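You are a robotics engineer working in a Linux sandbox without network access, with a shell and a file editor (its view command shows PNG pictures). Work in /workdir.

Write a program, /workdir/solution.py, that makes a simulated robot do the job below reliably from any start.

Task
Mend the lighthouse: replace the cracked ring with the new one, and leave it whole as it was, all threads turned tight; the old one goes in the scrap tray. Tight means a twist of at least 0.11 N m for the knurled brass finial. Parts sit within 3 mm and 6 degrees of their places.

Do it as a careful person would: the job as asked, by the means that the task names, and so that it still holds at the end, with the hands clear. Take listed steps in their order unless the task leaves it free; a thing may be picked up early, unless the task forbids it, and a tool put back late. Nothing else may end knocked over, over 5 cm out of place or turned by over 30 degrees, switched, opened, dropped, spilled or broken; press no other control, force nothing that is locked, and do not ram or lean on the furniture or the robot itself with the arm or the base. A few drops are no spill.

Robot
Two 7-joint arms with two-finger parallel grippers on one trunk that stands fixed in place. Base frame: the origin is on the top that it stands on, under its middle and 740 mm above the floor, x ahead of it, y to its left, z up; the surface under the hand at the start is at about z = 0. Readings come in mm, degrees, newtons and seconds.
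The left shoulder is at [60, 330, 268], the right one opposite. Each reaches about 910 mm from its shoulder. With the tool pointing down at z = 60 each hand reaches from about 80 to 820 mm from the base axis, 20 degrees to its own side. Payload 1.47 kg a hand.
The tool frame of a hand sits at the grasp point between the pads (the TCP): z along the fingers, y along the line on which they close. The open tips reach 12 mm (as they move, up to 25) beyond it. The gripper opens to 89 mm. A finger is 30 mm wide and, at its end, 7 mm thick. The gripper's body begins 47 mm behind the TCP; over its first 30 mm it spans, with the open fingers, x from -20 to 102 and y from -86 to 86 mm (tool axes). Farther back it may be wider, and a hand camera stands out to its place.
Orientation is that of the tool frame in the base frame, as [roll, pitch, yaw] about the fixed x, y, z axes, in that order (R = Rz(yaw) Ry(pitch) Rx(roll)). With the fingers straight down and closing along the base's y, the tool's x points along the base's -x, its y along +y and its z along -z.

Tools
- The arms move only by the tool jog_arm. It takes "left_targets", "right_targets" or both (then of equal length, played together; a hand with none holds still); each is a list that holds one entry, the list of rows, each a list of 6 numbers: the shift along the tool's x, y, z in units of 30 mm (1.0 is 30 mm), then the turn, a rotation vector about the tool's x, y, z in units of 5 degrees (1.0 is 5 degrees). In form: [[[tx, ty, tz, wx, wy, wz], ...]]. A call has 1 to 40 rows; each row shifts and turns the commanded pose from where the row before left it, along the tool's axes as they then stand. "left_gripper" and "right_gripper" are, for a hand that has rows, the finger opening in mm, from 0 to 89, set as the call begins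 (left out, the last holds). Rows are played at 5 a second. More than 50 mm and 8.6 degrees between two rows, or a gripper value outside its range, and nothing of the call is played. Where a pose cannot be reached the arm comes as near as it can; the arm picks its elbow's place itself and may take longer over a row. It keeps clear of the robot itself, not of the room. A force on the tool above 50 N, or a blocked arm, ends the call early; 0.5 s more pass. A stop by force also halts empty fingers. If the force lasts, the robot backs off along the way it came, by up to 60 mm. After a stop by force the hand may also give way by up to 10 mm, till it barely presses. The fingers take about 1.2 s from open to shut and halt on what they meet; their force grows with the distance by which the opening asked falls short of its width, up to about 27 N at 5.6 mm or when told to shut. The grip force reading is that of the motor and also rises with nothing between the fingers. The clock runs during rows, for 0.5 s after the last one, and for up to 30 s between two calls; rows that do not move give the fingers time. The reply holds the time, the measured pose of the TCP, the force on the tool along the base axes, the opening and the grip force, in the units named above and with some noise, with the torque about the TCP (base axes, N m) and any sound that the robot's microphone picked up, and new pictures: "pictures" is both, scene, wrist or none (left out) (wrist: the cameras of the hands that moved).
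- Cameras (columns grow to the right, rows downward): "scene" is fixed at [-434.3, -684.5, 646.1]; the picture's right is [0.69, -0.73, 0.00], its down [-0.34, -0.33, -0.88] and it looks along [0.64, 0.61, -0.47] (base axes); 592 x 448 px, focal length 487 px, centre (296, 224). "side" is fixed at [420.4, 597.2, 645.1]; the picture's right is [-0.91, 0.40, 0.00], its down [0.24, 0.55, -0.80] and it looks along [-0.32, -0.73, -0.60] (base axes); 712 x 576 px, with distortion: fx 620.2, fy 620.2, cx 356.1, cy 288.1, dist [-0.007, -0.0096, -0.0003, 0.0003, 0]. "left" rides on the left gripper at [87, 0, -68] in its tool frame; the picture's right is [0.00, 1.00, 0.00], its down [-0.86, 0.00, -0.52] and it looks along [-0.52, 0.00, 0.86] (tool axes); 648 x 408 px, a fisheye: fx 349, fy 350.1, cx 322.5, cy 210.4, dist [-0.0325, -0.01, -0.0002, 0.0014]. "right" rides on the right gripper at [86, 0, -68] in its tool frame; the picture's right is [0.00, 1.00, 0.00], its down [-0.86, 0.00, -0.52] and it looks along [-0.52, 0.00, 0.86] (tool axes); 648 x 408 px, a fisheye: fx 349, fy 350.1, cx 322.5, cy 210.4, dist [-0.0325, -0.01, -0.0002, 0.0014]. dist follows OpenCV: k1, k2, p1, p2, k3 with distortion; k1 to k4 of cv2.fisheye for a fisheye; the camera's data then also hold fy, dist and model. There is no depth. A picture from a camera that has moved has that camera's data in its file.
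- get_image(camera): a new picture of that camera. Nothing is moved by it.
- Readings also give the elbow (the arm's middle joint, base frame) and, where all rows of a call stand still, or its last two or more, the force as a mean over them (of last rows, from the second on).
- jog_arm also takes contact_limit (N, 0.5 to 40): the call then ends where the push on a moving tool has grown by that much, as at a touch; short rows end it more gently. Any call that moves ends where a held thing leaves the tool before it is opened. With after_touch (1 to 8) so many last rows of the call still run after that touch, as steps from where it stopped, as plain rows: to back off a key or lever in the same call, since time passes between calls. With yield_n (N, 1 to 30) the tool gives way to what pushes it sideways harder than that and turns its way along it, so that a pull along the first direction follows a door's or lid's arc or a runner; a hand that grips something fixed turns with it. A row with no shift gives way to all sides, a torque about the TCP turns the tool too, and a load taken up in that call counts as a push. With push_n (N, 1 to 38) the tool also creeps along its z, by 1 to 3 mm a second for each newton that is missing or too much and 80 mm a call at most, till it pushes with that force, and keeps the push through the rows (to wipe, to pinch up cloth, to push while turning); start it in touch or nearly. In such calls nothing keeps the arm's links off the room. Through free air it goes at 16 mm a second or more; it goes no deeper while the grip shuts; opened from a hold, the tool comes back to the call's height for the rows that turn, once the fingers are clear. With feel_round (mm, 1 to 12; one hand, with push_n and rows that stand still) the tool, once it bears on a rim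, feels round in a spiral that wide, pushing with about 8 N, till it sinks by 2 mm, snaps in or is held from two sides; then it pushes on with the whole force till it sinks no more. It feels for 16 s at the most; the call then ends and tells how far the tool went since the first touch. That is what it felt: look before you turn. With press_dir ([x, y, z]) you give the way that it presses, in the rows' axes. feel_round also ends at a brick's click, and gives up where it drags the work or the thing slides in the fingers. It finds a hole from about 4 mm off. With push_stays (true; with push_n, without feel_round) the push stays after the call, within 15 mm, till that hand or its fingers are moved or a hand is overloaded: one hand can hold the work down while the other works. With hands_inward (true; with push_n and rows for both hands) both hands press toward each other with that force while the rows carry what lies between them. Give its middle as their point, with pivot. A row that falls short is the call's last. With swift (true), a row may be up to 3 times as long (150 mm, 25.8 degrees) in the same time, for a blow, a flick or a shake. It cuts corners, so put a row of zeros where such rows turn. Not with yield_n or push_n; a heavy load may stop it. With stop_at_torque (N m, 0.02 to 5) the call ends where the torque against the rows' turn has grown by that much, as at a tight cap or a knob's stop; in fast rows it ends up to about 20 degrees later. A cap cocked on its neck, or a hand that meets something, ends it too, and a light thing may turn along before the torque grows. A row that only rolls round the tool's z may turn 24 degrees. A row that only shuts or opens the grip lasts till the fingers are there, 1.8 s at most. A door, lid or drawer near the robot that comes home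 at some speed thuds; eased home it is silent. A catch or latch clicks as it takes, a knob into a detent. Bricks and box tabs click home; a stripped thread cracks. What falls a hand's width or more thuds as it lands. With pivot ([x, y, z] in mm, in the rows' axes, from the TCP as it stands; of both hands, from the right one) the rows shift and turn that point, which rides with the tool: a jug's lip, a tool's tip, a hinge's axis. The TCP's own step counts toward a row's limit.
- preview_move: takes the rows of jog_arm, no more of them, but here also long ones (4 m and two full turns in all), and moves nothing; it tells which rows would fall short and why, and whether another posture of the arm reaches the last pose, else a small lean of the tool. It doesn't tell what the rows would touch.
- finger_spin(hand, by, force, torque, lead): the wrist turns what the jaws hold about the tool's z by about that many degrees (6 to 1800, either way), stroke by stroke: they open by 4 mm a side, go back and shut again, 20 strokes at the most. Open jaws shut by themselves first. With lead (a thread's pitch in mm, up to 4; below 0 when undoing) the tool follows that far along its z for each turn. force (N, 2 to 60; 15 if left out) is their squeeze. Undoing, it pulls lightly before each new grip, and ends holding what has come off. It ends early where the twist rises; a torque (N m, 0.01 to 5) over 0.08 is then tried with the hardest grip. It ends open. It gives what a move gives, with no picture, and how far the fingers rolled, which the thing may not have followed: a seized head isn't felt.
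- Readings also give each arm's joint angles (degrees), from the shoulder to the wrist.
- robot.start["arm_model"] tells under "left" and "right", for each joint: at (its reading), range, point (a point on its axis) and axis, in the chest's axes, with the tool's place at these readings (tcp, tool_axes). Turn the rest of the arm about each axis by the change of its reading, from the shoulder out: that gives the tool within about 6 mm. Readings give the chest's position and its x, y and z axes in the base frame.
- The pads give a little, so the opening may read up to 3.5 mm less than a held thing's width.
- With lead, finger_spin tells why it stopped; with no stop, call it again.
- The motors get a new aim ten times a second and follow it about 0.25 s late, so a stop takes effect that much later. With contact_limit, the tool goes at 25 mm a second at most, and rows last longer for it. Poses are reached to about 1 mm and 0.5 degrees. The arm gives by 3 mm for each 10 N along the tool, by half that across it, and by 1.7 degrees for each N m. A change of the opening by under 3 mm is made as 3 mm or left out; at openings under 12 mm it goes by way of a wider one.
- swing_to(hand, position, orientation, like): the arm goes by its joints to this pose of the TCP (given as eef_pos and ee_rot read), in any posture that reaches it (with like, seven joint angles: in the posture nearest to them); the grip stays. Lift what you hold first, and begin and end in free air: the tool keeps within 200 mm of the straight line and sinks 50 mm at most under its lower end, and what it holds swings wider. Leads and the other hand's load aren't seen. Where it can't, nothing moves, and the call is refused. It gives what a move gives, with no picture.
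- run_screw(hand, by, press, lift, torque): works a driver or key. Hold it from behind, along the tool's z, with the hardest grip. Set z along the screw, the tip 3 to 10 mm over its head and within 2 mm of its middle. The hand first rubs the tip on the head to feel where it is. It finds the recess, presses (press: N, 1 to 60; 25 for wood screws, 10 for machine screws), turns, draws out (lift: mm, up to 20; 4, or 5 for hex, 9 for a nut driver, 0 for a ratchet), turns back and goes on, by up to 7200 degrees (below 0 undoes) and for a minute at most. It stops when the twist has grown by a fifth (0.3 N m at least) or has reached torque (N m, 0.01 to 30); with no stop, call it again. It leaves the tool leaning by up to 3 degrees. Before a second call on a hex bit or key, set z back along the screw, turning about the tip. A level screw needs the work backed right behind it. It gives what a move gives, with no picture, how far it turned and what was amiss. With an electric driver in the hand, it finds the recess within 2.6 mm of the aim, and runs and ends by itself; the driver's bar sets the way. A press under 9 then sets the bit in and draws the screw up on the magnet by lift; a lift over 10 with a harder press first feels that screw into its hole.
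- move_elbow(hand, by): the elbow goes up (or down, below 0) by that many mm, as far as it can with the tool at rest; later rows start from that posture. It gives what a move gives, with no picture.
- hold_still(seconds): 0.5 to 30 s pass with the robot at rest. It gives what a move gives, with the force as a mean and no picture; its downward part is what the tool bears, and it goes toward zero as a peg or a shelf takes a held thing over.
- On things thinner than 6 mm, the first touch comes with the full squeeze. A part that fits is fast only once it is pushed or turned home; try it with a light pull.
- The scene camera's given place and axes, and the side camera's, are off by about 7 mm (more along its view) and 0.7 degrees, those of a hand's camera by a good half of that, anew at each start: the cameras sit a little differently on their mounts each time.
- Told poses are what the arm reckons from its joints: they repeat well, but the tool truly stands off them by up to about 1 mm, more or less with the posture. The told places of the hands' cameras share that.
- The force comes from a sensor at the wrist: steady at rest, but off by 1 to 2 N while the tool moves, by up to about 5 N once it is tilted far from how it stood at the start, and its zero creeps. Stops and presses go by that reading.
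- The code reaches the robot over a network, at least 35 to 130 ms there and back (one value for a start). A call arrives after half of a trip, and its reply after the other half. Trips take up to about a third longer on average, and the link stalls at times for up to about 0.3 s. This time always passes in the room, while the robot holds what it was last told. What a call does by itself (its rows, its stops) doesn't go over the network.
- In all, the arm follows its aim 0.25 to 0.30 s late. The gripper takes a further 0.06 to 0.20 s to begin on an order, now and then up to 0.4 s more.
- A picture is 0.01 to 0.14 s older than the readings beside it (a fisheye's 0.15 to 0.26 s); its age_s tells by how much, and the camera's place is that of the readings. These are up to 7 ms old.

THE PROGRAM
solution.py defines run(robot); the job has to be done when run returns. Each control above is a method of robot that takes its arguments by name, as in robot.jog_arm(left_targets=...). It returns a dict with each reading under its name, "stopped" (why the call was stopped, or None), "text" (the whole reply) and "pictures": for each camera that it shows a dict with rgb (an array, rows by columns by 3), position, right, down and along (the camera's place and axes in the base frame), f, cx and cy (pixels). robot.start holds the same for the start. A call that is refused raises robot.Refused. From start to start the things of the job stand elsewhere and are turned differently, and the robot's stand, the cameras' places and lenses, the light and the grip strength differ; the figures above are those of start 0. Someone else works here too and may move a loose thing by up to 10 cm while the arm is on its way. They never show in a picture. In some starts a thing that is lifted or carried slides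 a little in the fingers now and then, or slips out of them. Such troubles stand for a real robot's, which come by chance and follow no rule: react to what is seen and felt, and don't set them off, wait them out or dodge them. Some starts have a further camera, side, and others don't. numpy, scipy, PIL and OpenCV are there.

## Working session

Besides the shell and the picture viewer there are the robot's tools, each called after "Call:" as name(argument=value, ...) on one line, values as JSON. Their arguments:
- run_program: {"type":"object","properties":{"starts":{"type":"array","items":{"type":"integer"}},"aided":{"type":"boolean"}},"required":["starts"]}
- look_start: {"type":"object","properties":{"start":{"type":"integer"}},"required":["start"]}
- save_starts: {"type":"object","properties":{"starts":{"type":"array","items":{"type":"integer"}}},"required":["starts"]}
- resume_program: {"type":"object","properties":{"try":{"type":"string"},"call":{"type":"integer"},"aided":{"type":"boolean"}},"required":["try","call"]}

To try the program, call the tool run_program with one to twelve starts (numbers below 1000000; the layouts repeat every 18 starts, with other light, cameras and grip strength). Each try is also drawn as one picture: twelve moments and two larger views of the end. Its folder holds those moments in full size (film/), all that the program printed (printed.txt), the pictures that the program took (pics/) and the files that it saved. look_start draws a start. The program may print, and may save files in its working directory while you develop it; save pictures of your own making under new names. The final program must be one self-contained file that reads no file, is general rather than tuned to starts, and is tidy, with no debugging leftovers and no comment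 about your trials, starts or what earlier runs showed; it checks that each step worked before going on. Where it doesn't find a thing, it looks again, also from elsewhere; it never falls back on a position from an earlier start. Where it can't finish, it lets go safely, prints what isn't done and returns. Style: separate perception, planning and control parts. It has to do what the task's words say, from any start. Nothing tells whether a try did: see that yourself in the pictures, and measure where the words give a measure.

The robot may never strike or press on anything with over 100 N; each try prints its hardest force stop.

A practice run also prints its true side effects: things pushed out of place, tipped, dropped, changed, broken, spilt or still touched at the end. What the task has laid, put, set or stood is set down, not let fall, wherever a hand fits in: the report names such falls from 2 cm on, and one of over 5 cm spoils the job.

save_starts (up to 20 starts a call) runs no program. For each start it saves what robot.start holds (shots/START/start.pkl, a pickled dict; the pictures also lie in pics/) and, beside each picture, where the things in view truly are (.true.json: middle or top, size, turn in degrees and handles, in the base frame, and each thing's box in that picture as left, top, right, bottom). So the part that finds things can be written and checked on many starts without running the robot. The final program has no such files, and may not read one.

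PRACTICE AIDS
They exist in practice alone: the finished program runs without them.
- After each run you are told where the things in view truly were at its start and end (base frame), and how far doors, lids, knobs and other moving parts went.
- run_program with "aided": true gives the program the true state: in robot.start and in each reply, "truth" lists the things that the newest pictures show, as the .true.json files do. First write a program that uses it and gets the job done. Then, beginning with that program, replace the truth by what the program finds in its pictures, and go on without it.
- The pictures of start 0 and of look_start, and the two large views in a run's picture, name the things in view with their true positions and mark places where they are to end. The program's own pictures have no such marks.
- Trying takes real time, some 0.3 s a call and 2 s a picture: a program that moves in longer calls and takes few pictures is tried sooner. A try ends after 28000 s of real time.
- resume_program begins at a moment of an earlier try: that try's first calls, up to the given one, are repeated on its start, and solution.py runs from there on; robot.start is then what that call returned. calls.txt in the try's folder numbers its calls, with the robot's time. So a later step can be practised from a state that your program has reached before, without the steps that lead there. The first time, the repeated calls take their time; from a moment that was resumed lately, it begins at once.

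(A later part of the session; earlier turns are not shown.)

```bash
cd /workdir && cat src/e_arm.py src/a_head.py
```

```text
# ======================================================================================
# Control: one arm
# ======================================================================================

STILL = [0.0] * 6
SIDE_STIFFNESS, PUSH_STIFFNESS = 6.7, 3.4     # of the arm, N per mm


class Arm:
    """Moves one arm, and keeps its readings and what it holds."""

    def __init__(self, robot, side):
        self.robot, self.side, self.shoulder = robot, side, SHOULDERS[side]
        self.reply = robot.start
        self.camera = Camera(robot.start['pictures'][side], self.origin, self.frame)
        self.chain = Chain(robot.start['arm_model'][side], np.array(robot.start['chest position']))
        self.part = self.hold = None
        self.relaying = False  # the part is to be set down and taken anew
        self.taken_at = 0.0   # the hand's azimuth when it took the part
        self.way_out = None   # the stance to back off to, while the hand is in among things
        self.free_force = self._read('contact_force')

    # ---- readings

    def _read(self, name):
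        return np.array(self.reply[f'{self.side}_{name}'], float)

    @property
    def origin(self):
        return self._read('eef_pos')

    @property
    def frame(self):
        return Rotation.from_euler('xyz', self._read('ee_rot'), degrees=True).as_matrix()

    @property
    def opening(self):
        return float(self._read('opening'))

    @property
    def joints(self):
        return self._read('joint angles')

    @property
    def elbow(self):
        return self._read('elbow')

    @property
    def push(self):
        """The force on the tool, less what it read in free air."""
        return self._read('contact_force') - self.free_force

    def bearing(self, point):
        return float(azimuth(point - self.shoulder))

    @property
    def stance(self):
        frame = self.frame
        az = azimuth(np.cross(UP, frame[:, 1]))
        about = self.bearing(self.origin) + self.joints[6] * np.sign(self.shoulder[1])
        tilt = np.degrees(np.arctan2(-frame[:, 2] @ heading(az), -frame[2, 2]))
        return Stance(self.origin, about + wrap(az - about), tilt)

    def grips(self, kind, slack=4.5):
        """Whether the fingers press on such a part; slack is how much further they may have shut."""
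        return -slack < self.opening - kind.width < 6 and self._read('finger_force') > 3

    def height_for(self, z):
        """The height of the TCP at which the held part's underside is at z."""
        return z - (self.frame @ self.hold.offset)[2]

    def part_with(self, where):
        """Note where and which way round the held part leaves the hand; returns it."""
        part, self.part = self.part, None
        part.where, part.twist = where, part.twist + self.stance.az - self.taken_at
        part.shaken = part.shaken or where == 'lost'
        part.place = at(self.hold.pose(self.origin, self.frame)[0], TRAY_FLOOR if where == 'tray' else 0)
        return part

    # ---- moves

    def _turn_to(self, stance):
        return float(np.degrees(Rotation.from_matrix(self.frame.T @ stance.frame).magnitude()))

    def _rows(self, stances):
        rows, origin, frame = [], self.origin, self.frame
        for stance in stances:
            turn = Rotation.from_matrix(frame.T @ stance.frame).as_rotvec(degrees=True)
            rows.append(np.r_[(stance.point - origin) @ frame / 30, turn / 5].tolist())
            origin, frame = stance.point, stance.frame
        return rows

    def _play(self, rows, opening=None, **stops):
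        """Play rows; tells whether they were stopped."""
        if opening is not None:
            stops[f'{self.side}_gripper'] = float(np.clip(opening, 0, 89))
        self.reply = self.robot.jog_arm(**{f'{self.side}_targets': [rows]}, **stops)
        if self.part and not self.grips(self.part.kind):
            self.relaying = True
            if not self.grips(self.part.kind, self.part.kind.width / 2):
                raise Trouble(f'the {self.part_with("lost").name} has left the fingers')
        return bool(self.reply['stopped'])

    def reaches(self, stances):
        rows = self._rows(way(self.shoulder, [self.stance] + stances, 70, 20))
        reply = self.robot.preview_move(**{f'{self.side}_targets': [rows[:40]]})
        return 'fall short' not in reply['text']

    def _follow(self, stances, step, opening=None, **stops):
        """Move through stances; tells whether the tool was stopped or fell short."""
        straighten = [self.stance] if self._turn_to(self.stance) > 2 else []
        steps = straighten + way(self.shoulder, [self.stance] + stances, step, 7.5)
        for k in range(0, len(steps), 38):
            if self._play(self._rows(steps[k:k + 38]) + [STILL] * 2 * (k + 38 >= len(steps)), opening, **stops):
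                return True
        return np.linalg.norm(self.origin - stances[-1].point) > 6 or self._turn_to(stances[-1]) > 4

    def go(self, stances, opening=None):
        """Move through free air; an arm that meets something goes back a good bit of the way it came."""
        start = self.stance
        if self._follow(stances, 30 if self.part else 40, opening):
            self.wait(1.0)
            passed = [start] + way(self.shoulder, [start] + stances, 30, 7.5)
            k = int(np.argmin([np.linalg.norm(s.point - self.origin) + 4 * self._turn_to(s) for s in passed]))
            self._follow(passed[max(k - 8, 0):max(k, 1)][::-1], 30)
            raise Trouble(f'the {self.side} arm was stopped on its way')

    def feel(self, goal, step=5.0, limit=5.0):
        """Move slowly toward a stance; tells whether the tool touched something."""
        return self._follow([goal], step, contact_limit=limit)

    def trim(self, goal, within=0.7):
        """Make up for the small error with which the arm lands."""
        for _ in range(2):
            if np.linalg.norm(self.origin - goal.point) > within:
                self.go([goal])

    def relieve(self, keep=0.5):
        """Give way to the push on the tool, but for a light press downward."""
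        self.wait()
        for _ in range(2):
            push = self.push
            shift = at(push / SIDE_STIFFNESS, max(push[2] - keep, 0) / PUSH_STIFFNESS)
            if np.linalg.norm(shift) < 0.25:
                break
            self._play([np.r_[np.clip(shift, -4, 4) @ self.frame / 30, 0, 0, 0].tolist()] + [STILL] * 2)

    def slide(self, z, step, most=8.0):
        """Move straight up or down along the rod, giving way where it rubs; tells whether z was reached.

        Where the hand gets no further it tries again with more force, up to most.
        """
        limit = 3.5
        for _ in range(12):
            last = self.origin[2]
            if not self.feel(self.stance.at_height(z), step, limit):
                return True
            stuck = abs(self.origin[2] - last) < 1.0
            self.relieve()
            limit, step = limit + 2 * stuck, min(step, 2.5)
            if limit > most:
                break
        return False

    def lift_elbow(self):
        """The elbow drifts sideways as the hand moves about; this brings it back over the arm."""
        stance, bearing = self.stance, self.bearing(self.origin)
        aside = (self.elbow - self.shoulder) @ heading(bearing + 90)
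        if abs(aside) > 35 and abs(stance.tilt) < 5 and abs(stance.az - bearing) < 45:
            self.reply = self.robot.move_elbow(hand=self.side, by=300)

    def roll(self, angle, rise=0.0, opening=None, step=20.5, **stops):
        """Set the fingers, then turn the hand about its own axis by this much azimuth while it rises."""
        count = max(1, int(np.ceil(abs(angle) / step)))
        row = [0, 0, -rise / count / 30, 0, 0, -angle / count / 5]
        return self._play([STILL] * 2 * (opening is not None) + [row] * count + [STILL] * 2, opening, **stops)

    def set_fingers(self, opening):
        self._play([STILL] * 2, opening)

    def shut_on(self, kind):
        """Grip such a part firmly; tells whether there is one between the fingers."""
        self.set_fingers(kind.squeeze)
        if self.grips(kind) and self._read('finger_force') < 12:
            self.set_fingers(0)
            self.set_fingers(kind.squeeze)
        return self.grips(kind)

    def wait(self, seconds=0.5):
        self.reply = self.robot.hold_still(seconds=seconds)

    def look(self):
        """A picture with the arm at rest in free air."""
        self.wait()
        self.free_force = self._read('contact_force')
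        rgb = self.robot.get_image(camera=self.side)['pictures'][self.side]['rgb']
        return View(np.asarray(rgb), self.camera, self.origin, self.frame, self.opening)
"""Mend the lighthouse: swap the cracked ring for the new one and screw the finial tight.

The file has four parts: the models of the things, perception, planning and control.
Lengths are in mm and angles in degrees, in the base frame unless a name says otherwise.
"""
import heapq
from contextlib import contextmanager
from dataclasses import dataclass, replace

import cv2
import numpy as np
from scipy.optimize import least_squares
from scipy.spatial.transform import Rotation

UP = np.array([0.0, 0.0, 1.0])


class Trouble(Exception):
    """A step did not work out."""


def wrap(angle, period=360.0):
    return (angle + period / 2) % period - period / 2


def heading(angle):
    """Level unit vector (or vectors) at this azimuth."""
    a = np.radians(angle)
    return np.stack([np.cos(a), np.sin(a), np.zeros_like(a)], -1)


def azimuth(v):
    return np.degrees(np.arctan2(v[..., 1], v[..., 0]))


def unit(v):
    return v / np.maximum(np.linalg.norm(v, axis=-1, keepdims=True), 1e-9)


def at(xy, z):
    return np.array([xy[0], xy[1], z], float)


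def gap(a, b):
    """Level distance between two places."""
    return float(np.hypot(a[0] - b[0], a[1] - b[1]))


def circle(radius, z=0.0, n=48):
    return radius * heading(np.arange(n) * 360.0 / n) + z * UP


def turned(angle):
    return Rotation.from_euler('z', angle, degrees=True).as_matrix()


def frame_along(axis):
    """A rotation whose z is this axis."""
    side = unit(np.cross([0.0, 1.0, 0.0] if abs(axis[1]) < 0.9 else [1.0, 0.0, 0.0], axis))
    return np.column_stack([side, np.cross(axis, side), axis])
```

```bash
cd /workdir && cat src/b_models.py
```

```text
# ======================================================================================
# Models of the things
# ======================================================================================

@dataclass(frozen=True)
class Shape:
    """A round thing as the camera sees it; profiles are (radius, height) pairs."""
    colour: str
    profile: tuple            # outline of the coloured body
    marks: tuple = ()         # circles that show on its top
    framed: bool = False      # pale trim lies round the colour, so its edges are told by hue
    flats: tuple = (0, 0)     # half lengths of the straight sides of an oblong thing
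    bare: float = 0.0         # radius within which the colour is missing

    @property
    def radius(self):
        return max(r for r, _ in self.profile) + min(self.flats)

    @property
    def height(self):
        return max(z for _, z in self.profile)

    def body(self):
        points = np.vstack([circle(r, z, 90) for r, z in self.profile])
        return points + np.sign(points) * at(self.flats, 0)

    def resting(self, place, lean, yaw):
        """Origin and axes of the thing when it rests at this place, leaning toward yaw."""
        frame = Rotation.from_euler('yz', [lean, yaw], degrees=True).as_matrix()
        if not lean:
            return place, frame
        return place - at(self.height / 2 * frame[:, 2], (self.body() @ frame[2]).min()), frame


@dataclass(frozen=True)
class Kind:
    """A part of the lighthouse and the way in which it is held."""
    shape: Shape
    seat: float               # height of its underside in the finished lighthouse
    width: float              # finger opening when it is held
    grip: tuple               # middle of its underside in the tool frame: x, z
    tilt: float = 0.0         # lean of the hand while the part is upright
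    period: float = 360.0     # turn after which it looks the same
    spare: float = 16.0       # how much wider than it the fingers open to take it
    shallow: tuple = ()       # tilts of the hand for grips that get it out of a tight spot
    rests: tuple = (0, 90)    # leans at which it may come to lie after a fall
    squeeze: float = 0.0      # opening asked to carry it; shutting on a pointed top would shoot it out


SEA = Shape('blue', ((69.9, 9.8),), bare=56)
TRAY = Shape('grey', ((8, 25),), framed=True, flats=(57, 47))
RING = Kind(Shape('red', ((27.5, 0), (23.5, 30)), ((23.5, 30), (3.5, 30))),
            seat=52, width=52.5, grip=(-7.5, 29.9), tilt=-30, period=90, spare=20,
            shallow=(0, -20, 20), rests=(0, 97.6, 180))
GALLERY = Kind(Shape('dark', ((26, 0), (28.8, 2.3), (28.6, 20)), ((3.5, 7.4),)),
               seat=82, width=57.5, grip=(0, 24.4))
LANTERN = Kind(Shape('yellow', ((17.3, 4.8), (16.8, 28)), ((16.8, 28), (3.5, 28)), framed=True),
               seat=89, width=34.9, grip=(0, 39.4))
ROOF = Kind(Shape('green', ((23.9, 0), (23.9, 9), (6, 20)), ((23.9, 9), (3.5, 20))),
            seat=117, width=47.7, grip=(0, 24.7), rests=(0, 90, 148, 180), squeeze=44.5)
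FINIAL = Kind(Shape('yellow', ((11.2, 4.1), (11.2, 14.1), (0.3, 22)), ((11.2, 14.1),)),
              seat=137, width=22.9, grip=(0, 27.5), rests=(0, 90, 144), squeeze=20.2)

ROCK_STEPS = ((75, 12), (57, 26))           # radius and height of its rim and of its island
ROD_TOP = 146.0
THREAD_PITCH, THREAD_START = 1.0, 143.0     # the finial's underside lies there before it is screwed on
TIGHT = 0.11                  # N m
TRAY_FLOOR = 4.0
WINDOW_HEIGHTS = np.arange(12.0, 18.5)
TILTS = (-60.0, 25.0)         # between these the hand's body stays off the table


def hand_frame(az, tilt):
    """Tool axes with the fingers down and the camera toward az; tilt leans the wrist that way."""
    return Rotation.from_euler('yxz', [-tilt, 180, az], degrees=True).as_matrix()


@dataclass(frozen=True)
class Stance:
    """A pose of the tool. az is not wrapped: less the arm's bearing, it is the wrist's roll."""
    point: np.ndarray
    az: float
    tilt: float = 0.0

    @property
    def frame(self):
        return hand_frame(self.az, self.tilt)

    @property
    def wrist(self):
        return self.point - 200 * self.frame[:, 2]

    def shifted(self, by):
        return replace(self, point=self.point + by)

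    def at_height(self, z):
        return replace(self, point=at(self.point, z))


@dataclass(frozen=True)
class Hold:
    """How a part lies in the fingers."""
    kind: Kind
    offset: np.ndarray        # middle of its underside, in the tool frame
    tilt: float               # of the hand, at which the part is upright
    lean: float = 0.0         # of a fallen part where it is taken or set down, toward the camera's side

    @staticmethod
    def usual(kind):
        return Hold(kind, np.array([kind.grip[0], 0, kind.grip[1]]), kind.tilt)

    @staticmethod
    def shallow(kind, tilt):
        """With the finger tips high enough to pass over the rim of the rock."""
        tips = ROCK_STEPS[0][1] + 2 + 15 * abs(np.sin(np.radians(tilt)))
        return Hold(kind, tip_reach(kind.width) * UP - tips * hand_frame(0, tilt)[2], tilt)

    @staticmethod
    def sideways(kind, lean, tilt):
        """Of a fallen part, by its widest belt; None where the pads do not get down to that."""
        origin, frame = kind.shape.resting(np.zeros(3), lean, 0)
        belt = origin + frame[:, 2] * np.mean([z for r, z in kind.shape.profile if r > 0.8 * kind.shape.radius])
        hand, aside = hand_frame(0, tilt), -4 * np.sign(lean)
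        depth = min((belt[2] - 2 - 15 * abs(hand[2, 0]) - aside * hand[2, 0]) / -hand[2, 2], 10)
        offset = (origin - belt) @ hand + [aside, 0, tip_reach(kind.width) - depth]
        return Hold(kind, offset, tilt - lean, lean) if depth >= 4 else None

    def righted(self):
        """The hold for setting a fallen part down on its next rest toward upright, and the lean that is left over."""
        due = np.sign(self.lean) * (self.kind.rests[1] if abs(self.lean) > self.kind.rests[1] else 0)
        lean = np.clip(self.tilt + due, *TILTS) - self.tilt
        return replace(self, lean=lean), abs(lean - due)

    def clears_rod(self):
        """Whether the rod's tip misses the palm while the part is on its seat."""
        x, _, z = self.offset + (ROD_TOP - self.kind.seat) * hand_frame(0, self.tilt)[2]
        return z > -46 or x > 32

    def pose(self, origin, frame):
        """Origin and axes of the part, given those of the tool."""
        return origin + frame @ self.offset, frame @ hand_frame(0, self.tilt).T

    def stance(self, place, az):
        """The stance in which the part rests at this place."""
        origin = self.kind.shape.resting(place, self.lean, az)[0] if self.lean else place
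        return Stance(origin - hand_frame(az, self.tilt + self.lean) @ self.offset, az, self.tilt + self.lean)

    def taken(self, place, origin, frame):
        """The hold that comes about when a tool at this pose shuts on a part at this place."""
        return self.righted()[0] if self.lean else replace(self, offset=(place - origin) @ frame * [1, 0, 1])


def tip_reach(opening):
    """How far the finger tips stand out beyond the TCP."""
    return 12.7 + 55 * (np.sqrt(1 - ((opening / 2 - 8.9) / 55) ** 2) - 0.7643)


def finger_pieces(opening):
    """Corners of the fingers and their links in the tool frame, as convex pieces."""
    tip = tip_reach(opening)
    pad = ((15, 0, tip), (15, 8, tip), (15, 0, tip - 42), (15, 11, tip - 42))
    shank = ((9, 8, tip - 8), (11, 20, tip - 38), (11, 0, -47), (11, 22, -47))
    link = ((13, 0, tip - 42), (13, 24, tip - 42), (13, 0, -47), (13, 44, -47))
    return [np.array([[sx * x, side * (opening / 2 + out), z] for x, out, z in piece for sx in (-1, 1)])
            for piece in (pad, shank, link) for side in (-1, 1)]


def box_points(xs, ys, zs, spacing=22.0):
    lines = [np.linspace(low, high, int(np.ceil((high - low) / spacing)) + 1) for low, high in (xs, ys, zs)]
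    return np.stack(np.meshgrid(*lines), -1).reshape(-1, 3)


def hand_points(opening):
    """Points that span the fingers, the gripper, its camera and the wrist, in the tool frame."""
    return np.vstack(finger_pieces(opening)
                     + [box_points((-20, 20), (-86, 86), (-47, -47)), box_points((40, 104), (-32, 32), (-77, -50))]
                     + [circle(42 if z > -90 else 50, z, 12) for z in range(-76, -260, -25)])


@dataclass(frozen=True)
class Block:
    """Something that the hand keeps clear of: an upright cylinder or a rounded box."""
    place: np.ndarray         # middle of its underside
    radius: float
    height: float
    flats: tuple = (0, 0)
    yaw: float = 0.0

    def level_distance(self, points):
        q = (points - self.place) @ turned(self.yaw) if self.yaw else points - self.place
        return np.linalg.norm(np.maximum(abs(q[..., :2]) - self.flats, 0), axis=-1) - self.radius

    def distance(self, points):
        level = self.level_distance(points)
        upright = abs(points[..., 2] - self.place[2] - self.height / 2) - self.height / 2
        return np.hypot(np.maximum(level, 0), np.maximum(upright, 0)) + np.minimum(np.maximum(level, upright), 0)


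SHOULDERS = {'left': at((60, 330), 0), 'right': at((60, -330), 0)}
ROBOT_BLOCKS = [Block(at((0, 0), 0), 45, 80), Block(at((-18, 0), 80), 4, 20, (92, 24))] \
    + [Block(at((-9 - 18 * k, 0), 100 + 75 * k), 20, 75) for k in range(4)] \
    + [Block(shoulder, 62, 330) for shoulder in SHOULDERS.values()]
```

```bash
cd /workdir && cat src/c_see.py
```

```text
# ======================================================================================
# Perception
# ======================================================================================

class Camera:
    """A hand's camera: its lens, and its place on the tool as corrected by calibration."""

    def __init__(self, picture, origin, frame):
        self.focal = np.array([picture['f'], picture.get('fy', picture['f'])])
        self.centre = np.array([picture['cx'], picture['cy']])
        self.dist = np.array(picture.get('dist', np.zeros(4)))
        self.told_place = (np.array(picture['position']) - origin) @ frame
        self.told_axes = np.array([picture[k] for k in ('right', 'down', 'along')]) @ frame
        self.correct(np.zeros(8))
        self.calibrated = False
        self.tint = None      # of the table, in this camera's pictures

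    def correct(self, error):
        """Shift along and turn about the camera's axes, then the whole tool's lean off its readings."""
        self.place = self.told_place + error[:3] @ self.told_axes
        self.axes = Rotation.from_rotvec(error[3:6], degrees=True).as_matrix() @ self.told_axes
        self.lean = Rotation.from_rotvec([*error[6:8], 0], degrees=True).as_matrix()

    def project(self, points):
        """Pixels of points that are given in the tool frame."""
        q = (points - self.place) @ self.axes.T
        off = np.maximum(np.linalg.norm(q[..., :2], axis=-1, keepdims=True), 1e-9)
        angle = np.minimum(np.arctan2(off, q[..., 2:]), 1.45)
        bent = angle * np.polyval(np.r_[self.dist[3::-1], 1], angle ** 2)
        return self.centre + self.focal * q[..., :2] * bent / off


def ramp(x, low, high):
    return np.clip((x - low) / (high - low), 0, 1)


def sample(image, uv):
    """Values of an image at pixel places of any shape; zero outside it."""
    flat = np.nan_to_num(uv, nan=-9).astype(np.float32).reshape(-1, uv.shape[-2], 2)
    values = cv2.remap(image, flat, None, cv2.INTER_LINEAR)
    return values.reshape(uv.shape[:-1] + image.shape[2:])


class View:
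    """A picture taken from a known pose of the tool. Colours are relative to the table's."""

    def __init__(self, rgb, camera, origin, frame, opening):
        self.rgb, self.camera, self.origin, self.told_frame = rgb, camera, origin, frame
        self.clear = self._past_fingers(opening)
        self.white = self._table_colour()
        self._masks = {}

    @property
    def frame(self):
        return self.camera.lean @ self.told_frame

    @property
    def position(self):
        return self.origin + self.frame @ self.camera.place

    def project(self, points):
        return self.camera.project((points - self.origin) @ self.frame)

    def hide(self, shape, origin, frame):
        """Leave out the part of the picture that this thing covers."""
        hull = cv2.convexHull(np.int32(self.project(origin + shape.body() @ frame.T)))
        cv2.fillConvexPoly(self.clear, hull, 0)
        cv2.polylines(self.clear, [hull], True, 0, 7)

    def _past_fingers(self, opening):
        """One where the picture shows the room, zero on the fingers and the lens's rim."""
        rows, columns = np.indices(self.rgb.shape[:2])
        cx, cy = self.camera.centre
        clear = np.float32(np.hypot(columns - cx, rows - cy) < 0.98 * self.camera.focal[0])
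        for piece in finger_pieces(opening):
            cv2.fillConvexPoly(clear, cv2.convexHull(np.int32(self.camera.project(piece))), 0)
        return clear

    def _table_colour(self):
        """The commonest colour in the table's plane, in front of the robot and under a hand at work."""
        x, y = np.meshgrid(np.arange(-40, 620, 8.0), np.arange(-620, 620, 8.0))
        points = np.stack([x, y, 0 * x], -1)
        in_front = np.exp(-((x - 210) / 170) ** 2 - (y / 260) ** 2)
        below = np.exp(-((x - self.origin[0]) ** 2 + (y - self.origin[1]) ** 2) / 120 ** 2)
        likely = in_front + ramp(self.origin[2], 260, 200) * below
        uv = self.project(points)
        seen = sample(self.clear, uv) > 0.99
        if seen.sum() < 50:
            return np.float32(np.median(self.rgb.reshape(-1, 3), 0))
        colours = np.log(np.maximum(sample(self.rgb, uv)[seen], 1.0))
        level = colours.mean(1)
        tint = colours - level[:, None]
        weight = (likely * unit(self.position - points)[..., 2] ** 2)[seen] * (level > np.log(80))
        if self.camera.tint is not None:
            weight *= np.exp(-((tint - self.camera.tint) ** 2).sum(1) / 0.05 ** 2)
        traits = np.column_stack([level / 0.15, tint / 0.025])
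        seeds = traits[np.argsort(-weight)[:len(traits) // 2][::max(1, len(traits) // 60)]]
        for _ in range(3):
            votes = weight * np.exp(-0.5 * ((seeds[:, None] - traits) ** 2).sum(-1)) + 1e-30
            seeds = votes @ traits / votes.sum(1, keepdims=True)
        best = votes[np.argmax(votes.sum(1))]
        if self.camera.tint is None:
            self.camera.tint = best @ tint / best.sum()
        return np.float32(np.exp(best @ colours / best.sum()))

    def colours(self, blur=0.6):
        return cv2.GaussianBlur(self.rgb / self.white, (0, 0), blur)

    def edges_of(self, shape):
        """The image in which this shape's edges are sharpest."""
        colours = self.colours()
        return colours - colours.mean(2, keepdims=True) if shape.framed else colours

    def mask(self, colour):
        """How much each pixel looks like this colour, from 0 to 1."""
        if colour not in self._masks:
            r, g, b = cv2.split(np.log(self.colours(0.8) + 0.04))
            warm, cool, level = r - g, b - g, (r + g + b) / 3
            rule = {
                'red': lambda: ramp(warm, 0.17, 0.37) * ramp(cool / np.maximum(warm, 0.1), -0.9, -0.5),
                'yellow': lambda: ramp(-cool, 0.17, 0.37) * ramp(warm + cool, 0.15, -0.05)
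                * ramp(warm, -0.2, -0.1),
                'green': lambda: ramp(-warm, 0.12, 0.26) * ramp(cool, 0.22, 0.1),
                'blue': lambda: ramp(cool - warm, 0.28, 0.5) * ramp(cool, 0.08, 0.18),
                'dark': lambda: ramp(level, -0.5, -0.9) * ramp(np.hypot(warm, cool - 0.1), 0.36, 0.26),
                'grey': lambda: ramp(level, 0.0, -0.18) * ramp(cool - warm, 0.08, 0.18)
                * ramp(cool - warm, 0.6, 0.45) * ramp(cool, 0.02, 0.07),
            }[colour]
            self._masks[colour] = (rule() * self.clear).astype(np.float32)
        return self._masks[colour]

    def table(self):
        """One on the bare table: smooth patches that have its colour."""
        if 'table' not in self._masks:
            log = np.log(self.colours(1.5) + 0.04)
            level = log.mean(2)
            tint = np.linalg.norm(log - level[..., None], axis=2)
            steep = np.hypot(cv2.Sobel(log, -1, 1, 0), cv2.Sobel(log, -1, 0, 1)).max(2) / 8
            plain = (steep < 0.014) & (tint < 0.08) & (abs(level) < 0.45) & (self.clear > 0)
            plain = cv2.morphologyEx(np.uint8(plain), cv2.MORPH_OPEN, np.ones((5, 5), np.uint8))
            count, patch = cv2.connectedComponents(plain, connectivity=4)
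            size = np.bincount(patch.ravel(), minlength=count)
            typical = np.bincount(patch.ravel(), ((tint < 0.03) & (abs(level) < 0.2)).ravel(), count)
            good = (size > 2500) & (typical > 0.3 * size)
            good[0] = False
            self._masks['table'] = cv2.dilate(np.float32(good[patch]), np.ones((3, 3), np.uint8))
        return self._masks['table']


@dataclass
class Trace:
    """Points of a thing's outline in its own frame, and where a picture shows them."""
    view: View
    points: np.ndarray
    normals: np.ndarray       # outward, in the picture
    found: np.ndarray = None

    def offsets(self, origin, frame):
        uv = self.view.project(origin + self.points @ frame.T)
        return np.sum((uv - self.found) * self.normals, 1)


def closed_curve(view, points, origin, frame):
    uv = view.project(origin + points @ frame.T)
    normals = unit(np.roll(uv, -1, 0) - np.roll(uv, 1, 0))[:, ::-1] * [1, -1]
    return points, normals * np.sign(np.sum((uv - uv.mean(0)) * normals))


def silhouette(view, body, origin, frame, count=72):
    """Evenly spaced points on the silhouette of a convex body, given by its corner points."""
    rays = origin + body @ frame.T - view.position
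    rays = rays @ frame_along(unit(rays.mean(0)))
    flat = rays[:, :2] / rays[:, 2:]
    hull = cv2.convexHull(np.float32(flat * 1000), returnPoints=False).ravel()
    hull = np.r_[hull, hull[0]]
    along = np.r_[0, np.cumsum(np.linalg.norm(np.diff(flat[hull], axis=0), axis=1))]
    steps = np.linspace(0, along[-1], count, endpoint=False)
    points = np.column_stack([np.interp(steps, along, body[hull, k]) for k in range(3)])
    return closed_curve(view, points, origin, frame)


def outline(view, shape, origin, frame, marks=False):
    """The silhouette of a round thing, and with marks the circles on its top, where in view."""
    curves = [silhouette(view, shape.body(), origin, frame)]
    if marks and unit(view.position - origin - shape.height * frame[:, 2]) @ frame[:, 2] > 0.5:
        curves += [closed_curve(view, circle(r, z, 24 if r < 5 else 36), origin, frame)
                   for r, z in shape.marks]
    points, normals = (np.vstack(part) for part in zip(*curves))
    uv = view.project(origin + points @ frame.T)
    seen = sample(view.clear, uv[:, None] + normals[:, None] * [[-3], [3]]).min(1) > 0.99
    return Trace(view, points[seen], normals[seen])


def snap(trace, image, origin, frame, reach):
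    """Find the strongest edge across each point: a fall in a mask, any step in colours."""
    if not len(trace.points):
        return replace(trace, found=np.zeros((0, 2)))
    uv = trace.view.project(origin + trace.points @ frame.T)
    steps = np.arange(-reach - 1.25, reach + 1.26, 0.25)
    line = sample(image, uv[:, None] + trace.normals[:, None] * steps[:, None])
    fall = line[:, :-8] - line[:, 8:]
    fall, least = (fall, 0.15) if image.ndim == 2 else (np.linalg.norm(fall, axis=2), 0.04)
    peak, rows = np.argmax(fall, 1), np.arange(len(uv))
    good = (peak > 0) & (peak < fall.shape[1] - 1) & (fall[rows, peak] > least)
    near = np.clip(fall - 0.8 * fall[rows, peak][:, None], 0, None) * (
        abs(np.arange(fall.shape[1]) - peak[:, None]) <= 5) + 1e-9
    shift = near @ steps[4:-4] / near.sum(1)
    return Trace(trace.view, trace.points[good], trace.normals[good],
                 (uv + trace.normals * shift[:, None])[good])


def contrast(trace, colour, origins, frame, depth):
    """For each origin: how well the colour lies inside the outline and not outside it."""
    if len(trace.points) < 12:
        return np.zeros(len(origins))
    mask = cv2.GaussianBlur(trace.view.mask(colour), (0, 0), depth / 2.5)
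    uv = trace.view.project(origins[:, None] + trace.points @ frame.T)
    step = sample(mask, uv - depth * trace.normals) - sample(mask, uv + depth * trace.normals)
    return np.clip(step, -0.2, 1).sum(1) / max(len(trace.points), 40)


def refine(views, shape, pose_of, guess, slack, marks=True):
    """Fit the numbers from which pose_of makes (origin, frame) to the outline in the views.

    slack tells how far each number may well lie from the guess.
    """
    x = np.array(guess, float)
    for reach, fine in ((5, False), (2.5, True), (1.5, True)):
        pose = pose_of(x)
        traces = [snap(outline(v, shape, *pose, marks=fine and marks),
                       v.edges_of(shape) if fine else v.mask(shape.colour), *pose, reach) for v in views]

        def misfit(y):
            pose = pose_of(y)
            return np.concatenate([t.offsets(*pose) for t in traces] + [(y - guess) / slack])

        x = least_squares(misfit, x, loss='cauchy', f_scale=0.7 if fine else 1.5, max_nfev=25).x
    return x


def agreement(view, shape, origin, frame):
    """How well a thing at this pose explains the picture, from 0 to 1."""
    trace = outline(view, shape, origin, frame)
    return float(contrast(trace, shape.colour, origin[None], frame, 3.0)[0])


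def cover(view, shape, place):
    """The share of an upright thing's picture that has its colour."""
    inside = np.zeros(view.clear.shape, np.float32)
    cv2.fillConvexPoly(inside, cv2.convexHull(np.int32(view.project(place + shape.body()))), 1)
    return float(np.sum(inside * view.mask(shape.colour)) / max(np.sum(inside * view.clear), 200))


def square(reach, step):
    line = np.arange(-reach, reach + step / 2, step)
    x, y = np.meshgrid(line, line)
    return np.column_stack([x.ravel(), y.ravel(), 0 * x.ravel()])


@dataclass(frozen=True)
class Sighting:
    place: np.ndarray         # middle of the underside; under the middle of a fallen part
    score: float
    yaw: float = 0.0          # of an oblong thing, or that toward which a fallen part leans
    lean: float = 0.0


def fit_resting(views, shape, near, reach=16.0, lean=0.0, yaws=None):
    """Find a thing that rests at a known height and lean, within reach of where it is expected."""
    if yaws is None:
        yaws = range(0, 180, 8) if any(shape.flats) else range(0, 360, 15) if lean % 180 else [0]
    shifts = square(reach, max(2.0, reach / 12))
    coarse = []
    for yaw in yaws:
        origin, frame = shape.resting(near, lean, yaw)
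        score = sum(contrast(outline(view, shape, origin, frame), shape.colour, origin + shifts, frame, 4.0)
                    for view in views)
        coarse.append((score.max(), *(near + shifts[np.argmax(score)])[:2], yaw))

    def pose_of(x):
        return shape.resting(at(x, near[2]), lean, x[2])

    x = refine(views, shape, pose_of, max(coarse)[1:], np.array([10, 10, 10 if len(yaws) > 1 else 0.01]))
    return Sighting(at(x, near[2]), np.mean([agreement(view, shape, *pose_of(x)) for view in views]), x[2], lean)


def fit_any_rest(views, shape, near, reach, rests):
    """Find a thing and the one of these leans at which it rests; in doubt it is upright."""
    return max((fit_resting(views, shape, near, reach, lean) for lean in rests),
               key=lambda seen: seen.score - 0.04 * bool(seen.lean))


def fit_on_rod(view, shape, foot, lowest):
    """Find how high a part sits on the rod."""
    level = np.eye(3)
    origins = np.array([at(foot, z) for z in np.arange(lowest - 4, ROD_TOP + 2, 1.0)])
    score = [contrast(outline(view, shape, origin, level), shape.colour, origin[None], level, 3.0)[0]
             for origin in origins]
    place = refine([view], shape, lambda x: (x, level), origins[np.argmax(score)], np.array([0.1, 0.1, 5]))
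    return Sighting(place, agreement(view, shape, place, level))


PLAN_STEP = 4.0
PLAN = np.stack(np.meshgrid(np.arange(-100, 760, PLAN_STEP), np.arange(-800, 800, PLAN_STEP), 0.0,
                            indexing='ij'), -1)[:, :, 0]


def from_above(view, image, z=0.0):
    """An image of this view, laid out as a plan of the level z."""
    return sample(image, view.project(PLAN + z * UP))


def band_mean(plan, inner, outer):
    """Mean of a plan between two radii round each of its points."""
    n = int(outer / PLAN_STEP)
    radius = PLAN_STEP * np.hypot(*np.mgrid[-n:n + 1, -n:n + 1])
    band = np.float32((radius >= inner) & (radius <= outer))
    return cv2.filter2D(plan, -1, band / band.sum(), borderType=cv2.BORDER_CONSTANT)


def search(view, shape, rests, count=3):
    """Likely places of a thing on the table: its colour and outline, with bare table round it."""
    r = shape.radius
    colour = from_above(view, view.mask(shape.colour), shape.height / 2)
    inside = band_mean(colour, shape.bare, max(0.7 * r, 1.2 * shape.bare))
    alone = 1 - band_mean(colour, r + 22, r + 40)
    on_table = ramp(band_mean(from_above(view, view.table()), r + 15, r + 70), 0.1, 0.4)
    promise = inside * alone * on_table
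    sightings = []
    while len(sightings) < count and promise.max() > 0.15:
        cell = np.unravel_index(np.argmax(promise), promise.shape)
        seen = fit_any_rest([view], shape, PLAN[cell], max(12, r / 2), rests)
        shown = 0.7 if shape.framed and seen.lean else 1.0      # lying, it turns its trim to the camera
        sightings.append(replace(seen, score=seen.score / shown * on_table[cell]))
        promise[np.linalg.norm(PLAN - PLAN[cell], axis=2) < r + 20] = 0
    return sorted(sightings, key=lambda seen: -seen.score)


def window_votes(view, place):
    """For each whole degree of a quarter turn: how well a ring's windows fit there."""
    angle, z = np.meshgrid(np.arange(360.0), WINDOW_HEIGHTS)
    radius = np.interp(z, *np.transpose(RING.shape.profile)[::-1]) + 0.7
    points = place + heading(angle) * radius[..., None] + z[..., None] * UP
    uv = view.project(points)
    facing = np.sum(unit(heading(angle) + 0.13 * UP) * unit(view.position - points), -1)
    weight = (ramp(facing, 0.25, 0.5) * (sample(view.clear, uv) > 0.99)).mean(0)
    colours = np.log(sample(view.colours(), uv) + 0.04)
    red, level = (colours[..., 0] - colours[..., 1]).mean(0), colours.mean(2).min(0)

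    def mean(values, first, last):
        return np.mean([np.roll(values, -k) for k in range(first, last + 1)], 0)

    inside = mean(red, -9, 9)
    gain = np.minimum(mean(red, -17, -11), mean(red, 11, 17)) - inside
    glazed = 0.25 + 0.75 * ramp(mean(level, -4, 4), -0.5, -1.1)
    return (np.clip(gain, 0, None) * glazed * mean(weight, -12, 12)).reshape(4, 90).sum(0)


def window_yaw(votes):
    """The yaw that the votes favour, or None where they are too weak."""
    peak = int(np.argmax(votes))
    if votes[peak] < 0.04:
        return None
    off = wrap(np.arange(90) - peak, 90)
    weight = np.clip(votes - 0.5 * votes[peak], 0, None) * (abs(off) < 12)
    return float(peak + weight @ off / weight.sum())


class TableMap:
    """Where bare table has been seen."""

    def __init__(self):
        self.bare = np.zeros(PLAN.shape[:2], np.float32)

    def add(self, view):
        steep = unit(view.position - PLAN)[..., 2] > 0.6
        self.bare = np.maximum(self.bare, from_above(view, view.table()) * steep)

    def room(self, known):
        """A plan of the distance to the nearest large unknown area, below zero in one; known lists (place, radius)."""
        unknown = self.bare < 0.5
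        for place, radius in known:
            unknown &= np.linalg.norm(PLAN[..., :2] - place[:2], axis=2) > radius
        unknown = cv2.morphologyEx(np.uint8(unknown), cv2.MORPH_OPEN, np.ones((7, 7), np.uint8))
        outside, inside = (cv2.distanceTransform(area, cv2.DIST_L2, 3) for area in (1 - unknown, unknown))
        return (outside - inside) * PLAN_STEP


def read_plan(plan, points):
    cells = np.int32(np.round((points[..., :2] - PLAN[0, 0, :2]) / PLAN_STEP))
    cells = np.clip(cells, 0, np.array(plan.shape) - 1)
    return plan[cells[..., 0], cells[..., 1]]


def retrace(view, shape, place):
    """The edges that a picture shows close to the silhouette of an upright thing."""
    return snap(outline(view, shape, place, np.eye(3)), view.edges_of(shape), place, np.eye(3), 2)


def calibrate(views, near, stack):
    """Correct a camera's mount from its views of the lighthouse; returns the rod's foot.

    stack lists the parts on the rod that help, being nearer to the camera than the rock.
    """
    camera, level = views[0].camera, np.eye(3)
    things = [(SEA, 0)] + [(kind.shape, kind.seat) for kind in stack]
    traces = []
    for view in views:
        foot = fit_resting([view], SEA, near, reach=30).place
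        for shape, z in things:
            start = fit_resting([view], shape, at(foot, z), reach=10).place
            place = refine([view], shape, lambda x: (x, level), start, np.array([10, 10, 10.0]))
            if agreement(view, shape, place, level) > 0.3:
                traces.append((retrace(view, shape, place), z))
    if sum(z == 0 for _, z in traces) < 3:
        raise Trouble('the rock shows in too few pictures to calibrate the camera')
    x = expected = np.r_[np.zeros(8), near[:2]]
    slack = np.array([2.2, 2.2, 5, 0.3, 0.3, 0.3, 0.1, 0.1, 50, 50])

    def misfit(y):
        camera.correct(y[:8])
        offsets = np.concatenate([trace.offsets(at(y[8:], z), level) for trace, z in traces])
        return np.r_[offsets / (1 + (offsets / 0.6) ** 2) ** 0.25, (y - expected) / slack]

    for _ in range(3):
        x = least_squares(misfit, x).x
        scatter = np.median(abs(misfit(x)))
        traces = [(retrace(view, shape, at(x[8:], z)), z) for view in views for shape, z in things]
    if scatter > 0.55:
        camera.correct(np.zeros(8))
        raise Trouble('the pictures of the rock disagree')
    camera.calibrated = True
    return at(x[8:], 0)


def fit_held(view, last):
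    """The hold that a picture of the held part shows, and the agreement there."""
    shape = last.kind.shape
    sight = unit((last.offset - shape.height / 2 * UP - view.camera.place) * [1, 0, 1])
    ways = np.array([np.cross([0, 1, 0], sight), [0, 1, 0], sight])

    def hold_of(x):
        return replace(last, offset=last.offset + x[:3] @ ways, tilt=last.tilt + x[3])

    def pose_of(x):
        return hold_of(x).pose(view.origin, view.frame)

    shifts = square(12, 1.0)[:, [0, 2, 1]]
    coarse = []
    for lean in (0, -8, 8, -16, 16):
        origin, frame = pose_of(np.array([0, 0, 0, lean]))
        score = contrast(outline(view, shape, origin, frame), shape.colour,
                         origin + shifts @ ways @ view.frame.T, frame, 4.0)
        score -= 0.004 * (abs(shifts[:, 0]) + abs(lean)) + 10 / shape.radius ** 2 * abs(shifts[:, 2]) \
            + 0.3 * ramp((shifts @ ways)[:, 2], -1.5, -6)
        coarse.append((score.max(), *shifts[np.argmax(score)], lean))
    x = refine([view], shape, pose_of, max(coarse)[1:], np.array([3, 1, (shape.radius / 22) ** 3, 3]))
    return hold_of(x), agreement(view, shape, *pose_of(x))


def shows_something(view, place, radius):
    """Whether any of the job's things shows on the table round this place."""
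    points = np.stack([place + circle(r, 8) for r in np.arange(5, radius, 5)])
    uv = view.project(points)
    coloured = sum(view.mask(colour) for colour in ('red', 'yellow', 'green', 'blue', 'grey', 'dark'))
    return np.mean(sample(coloured * view.clear, uv) > 0.7) > 0.03
```

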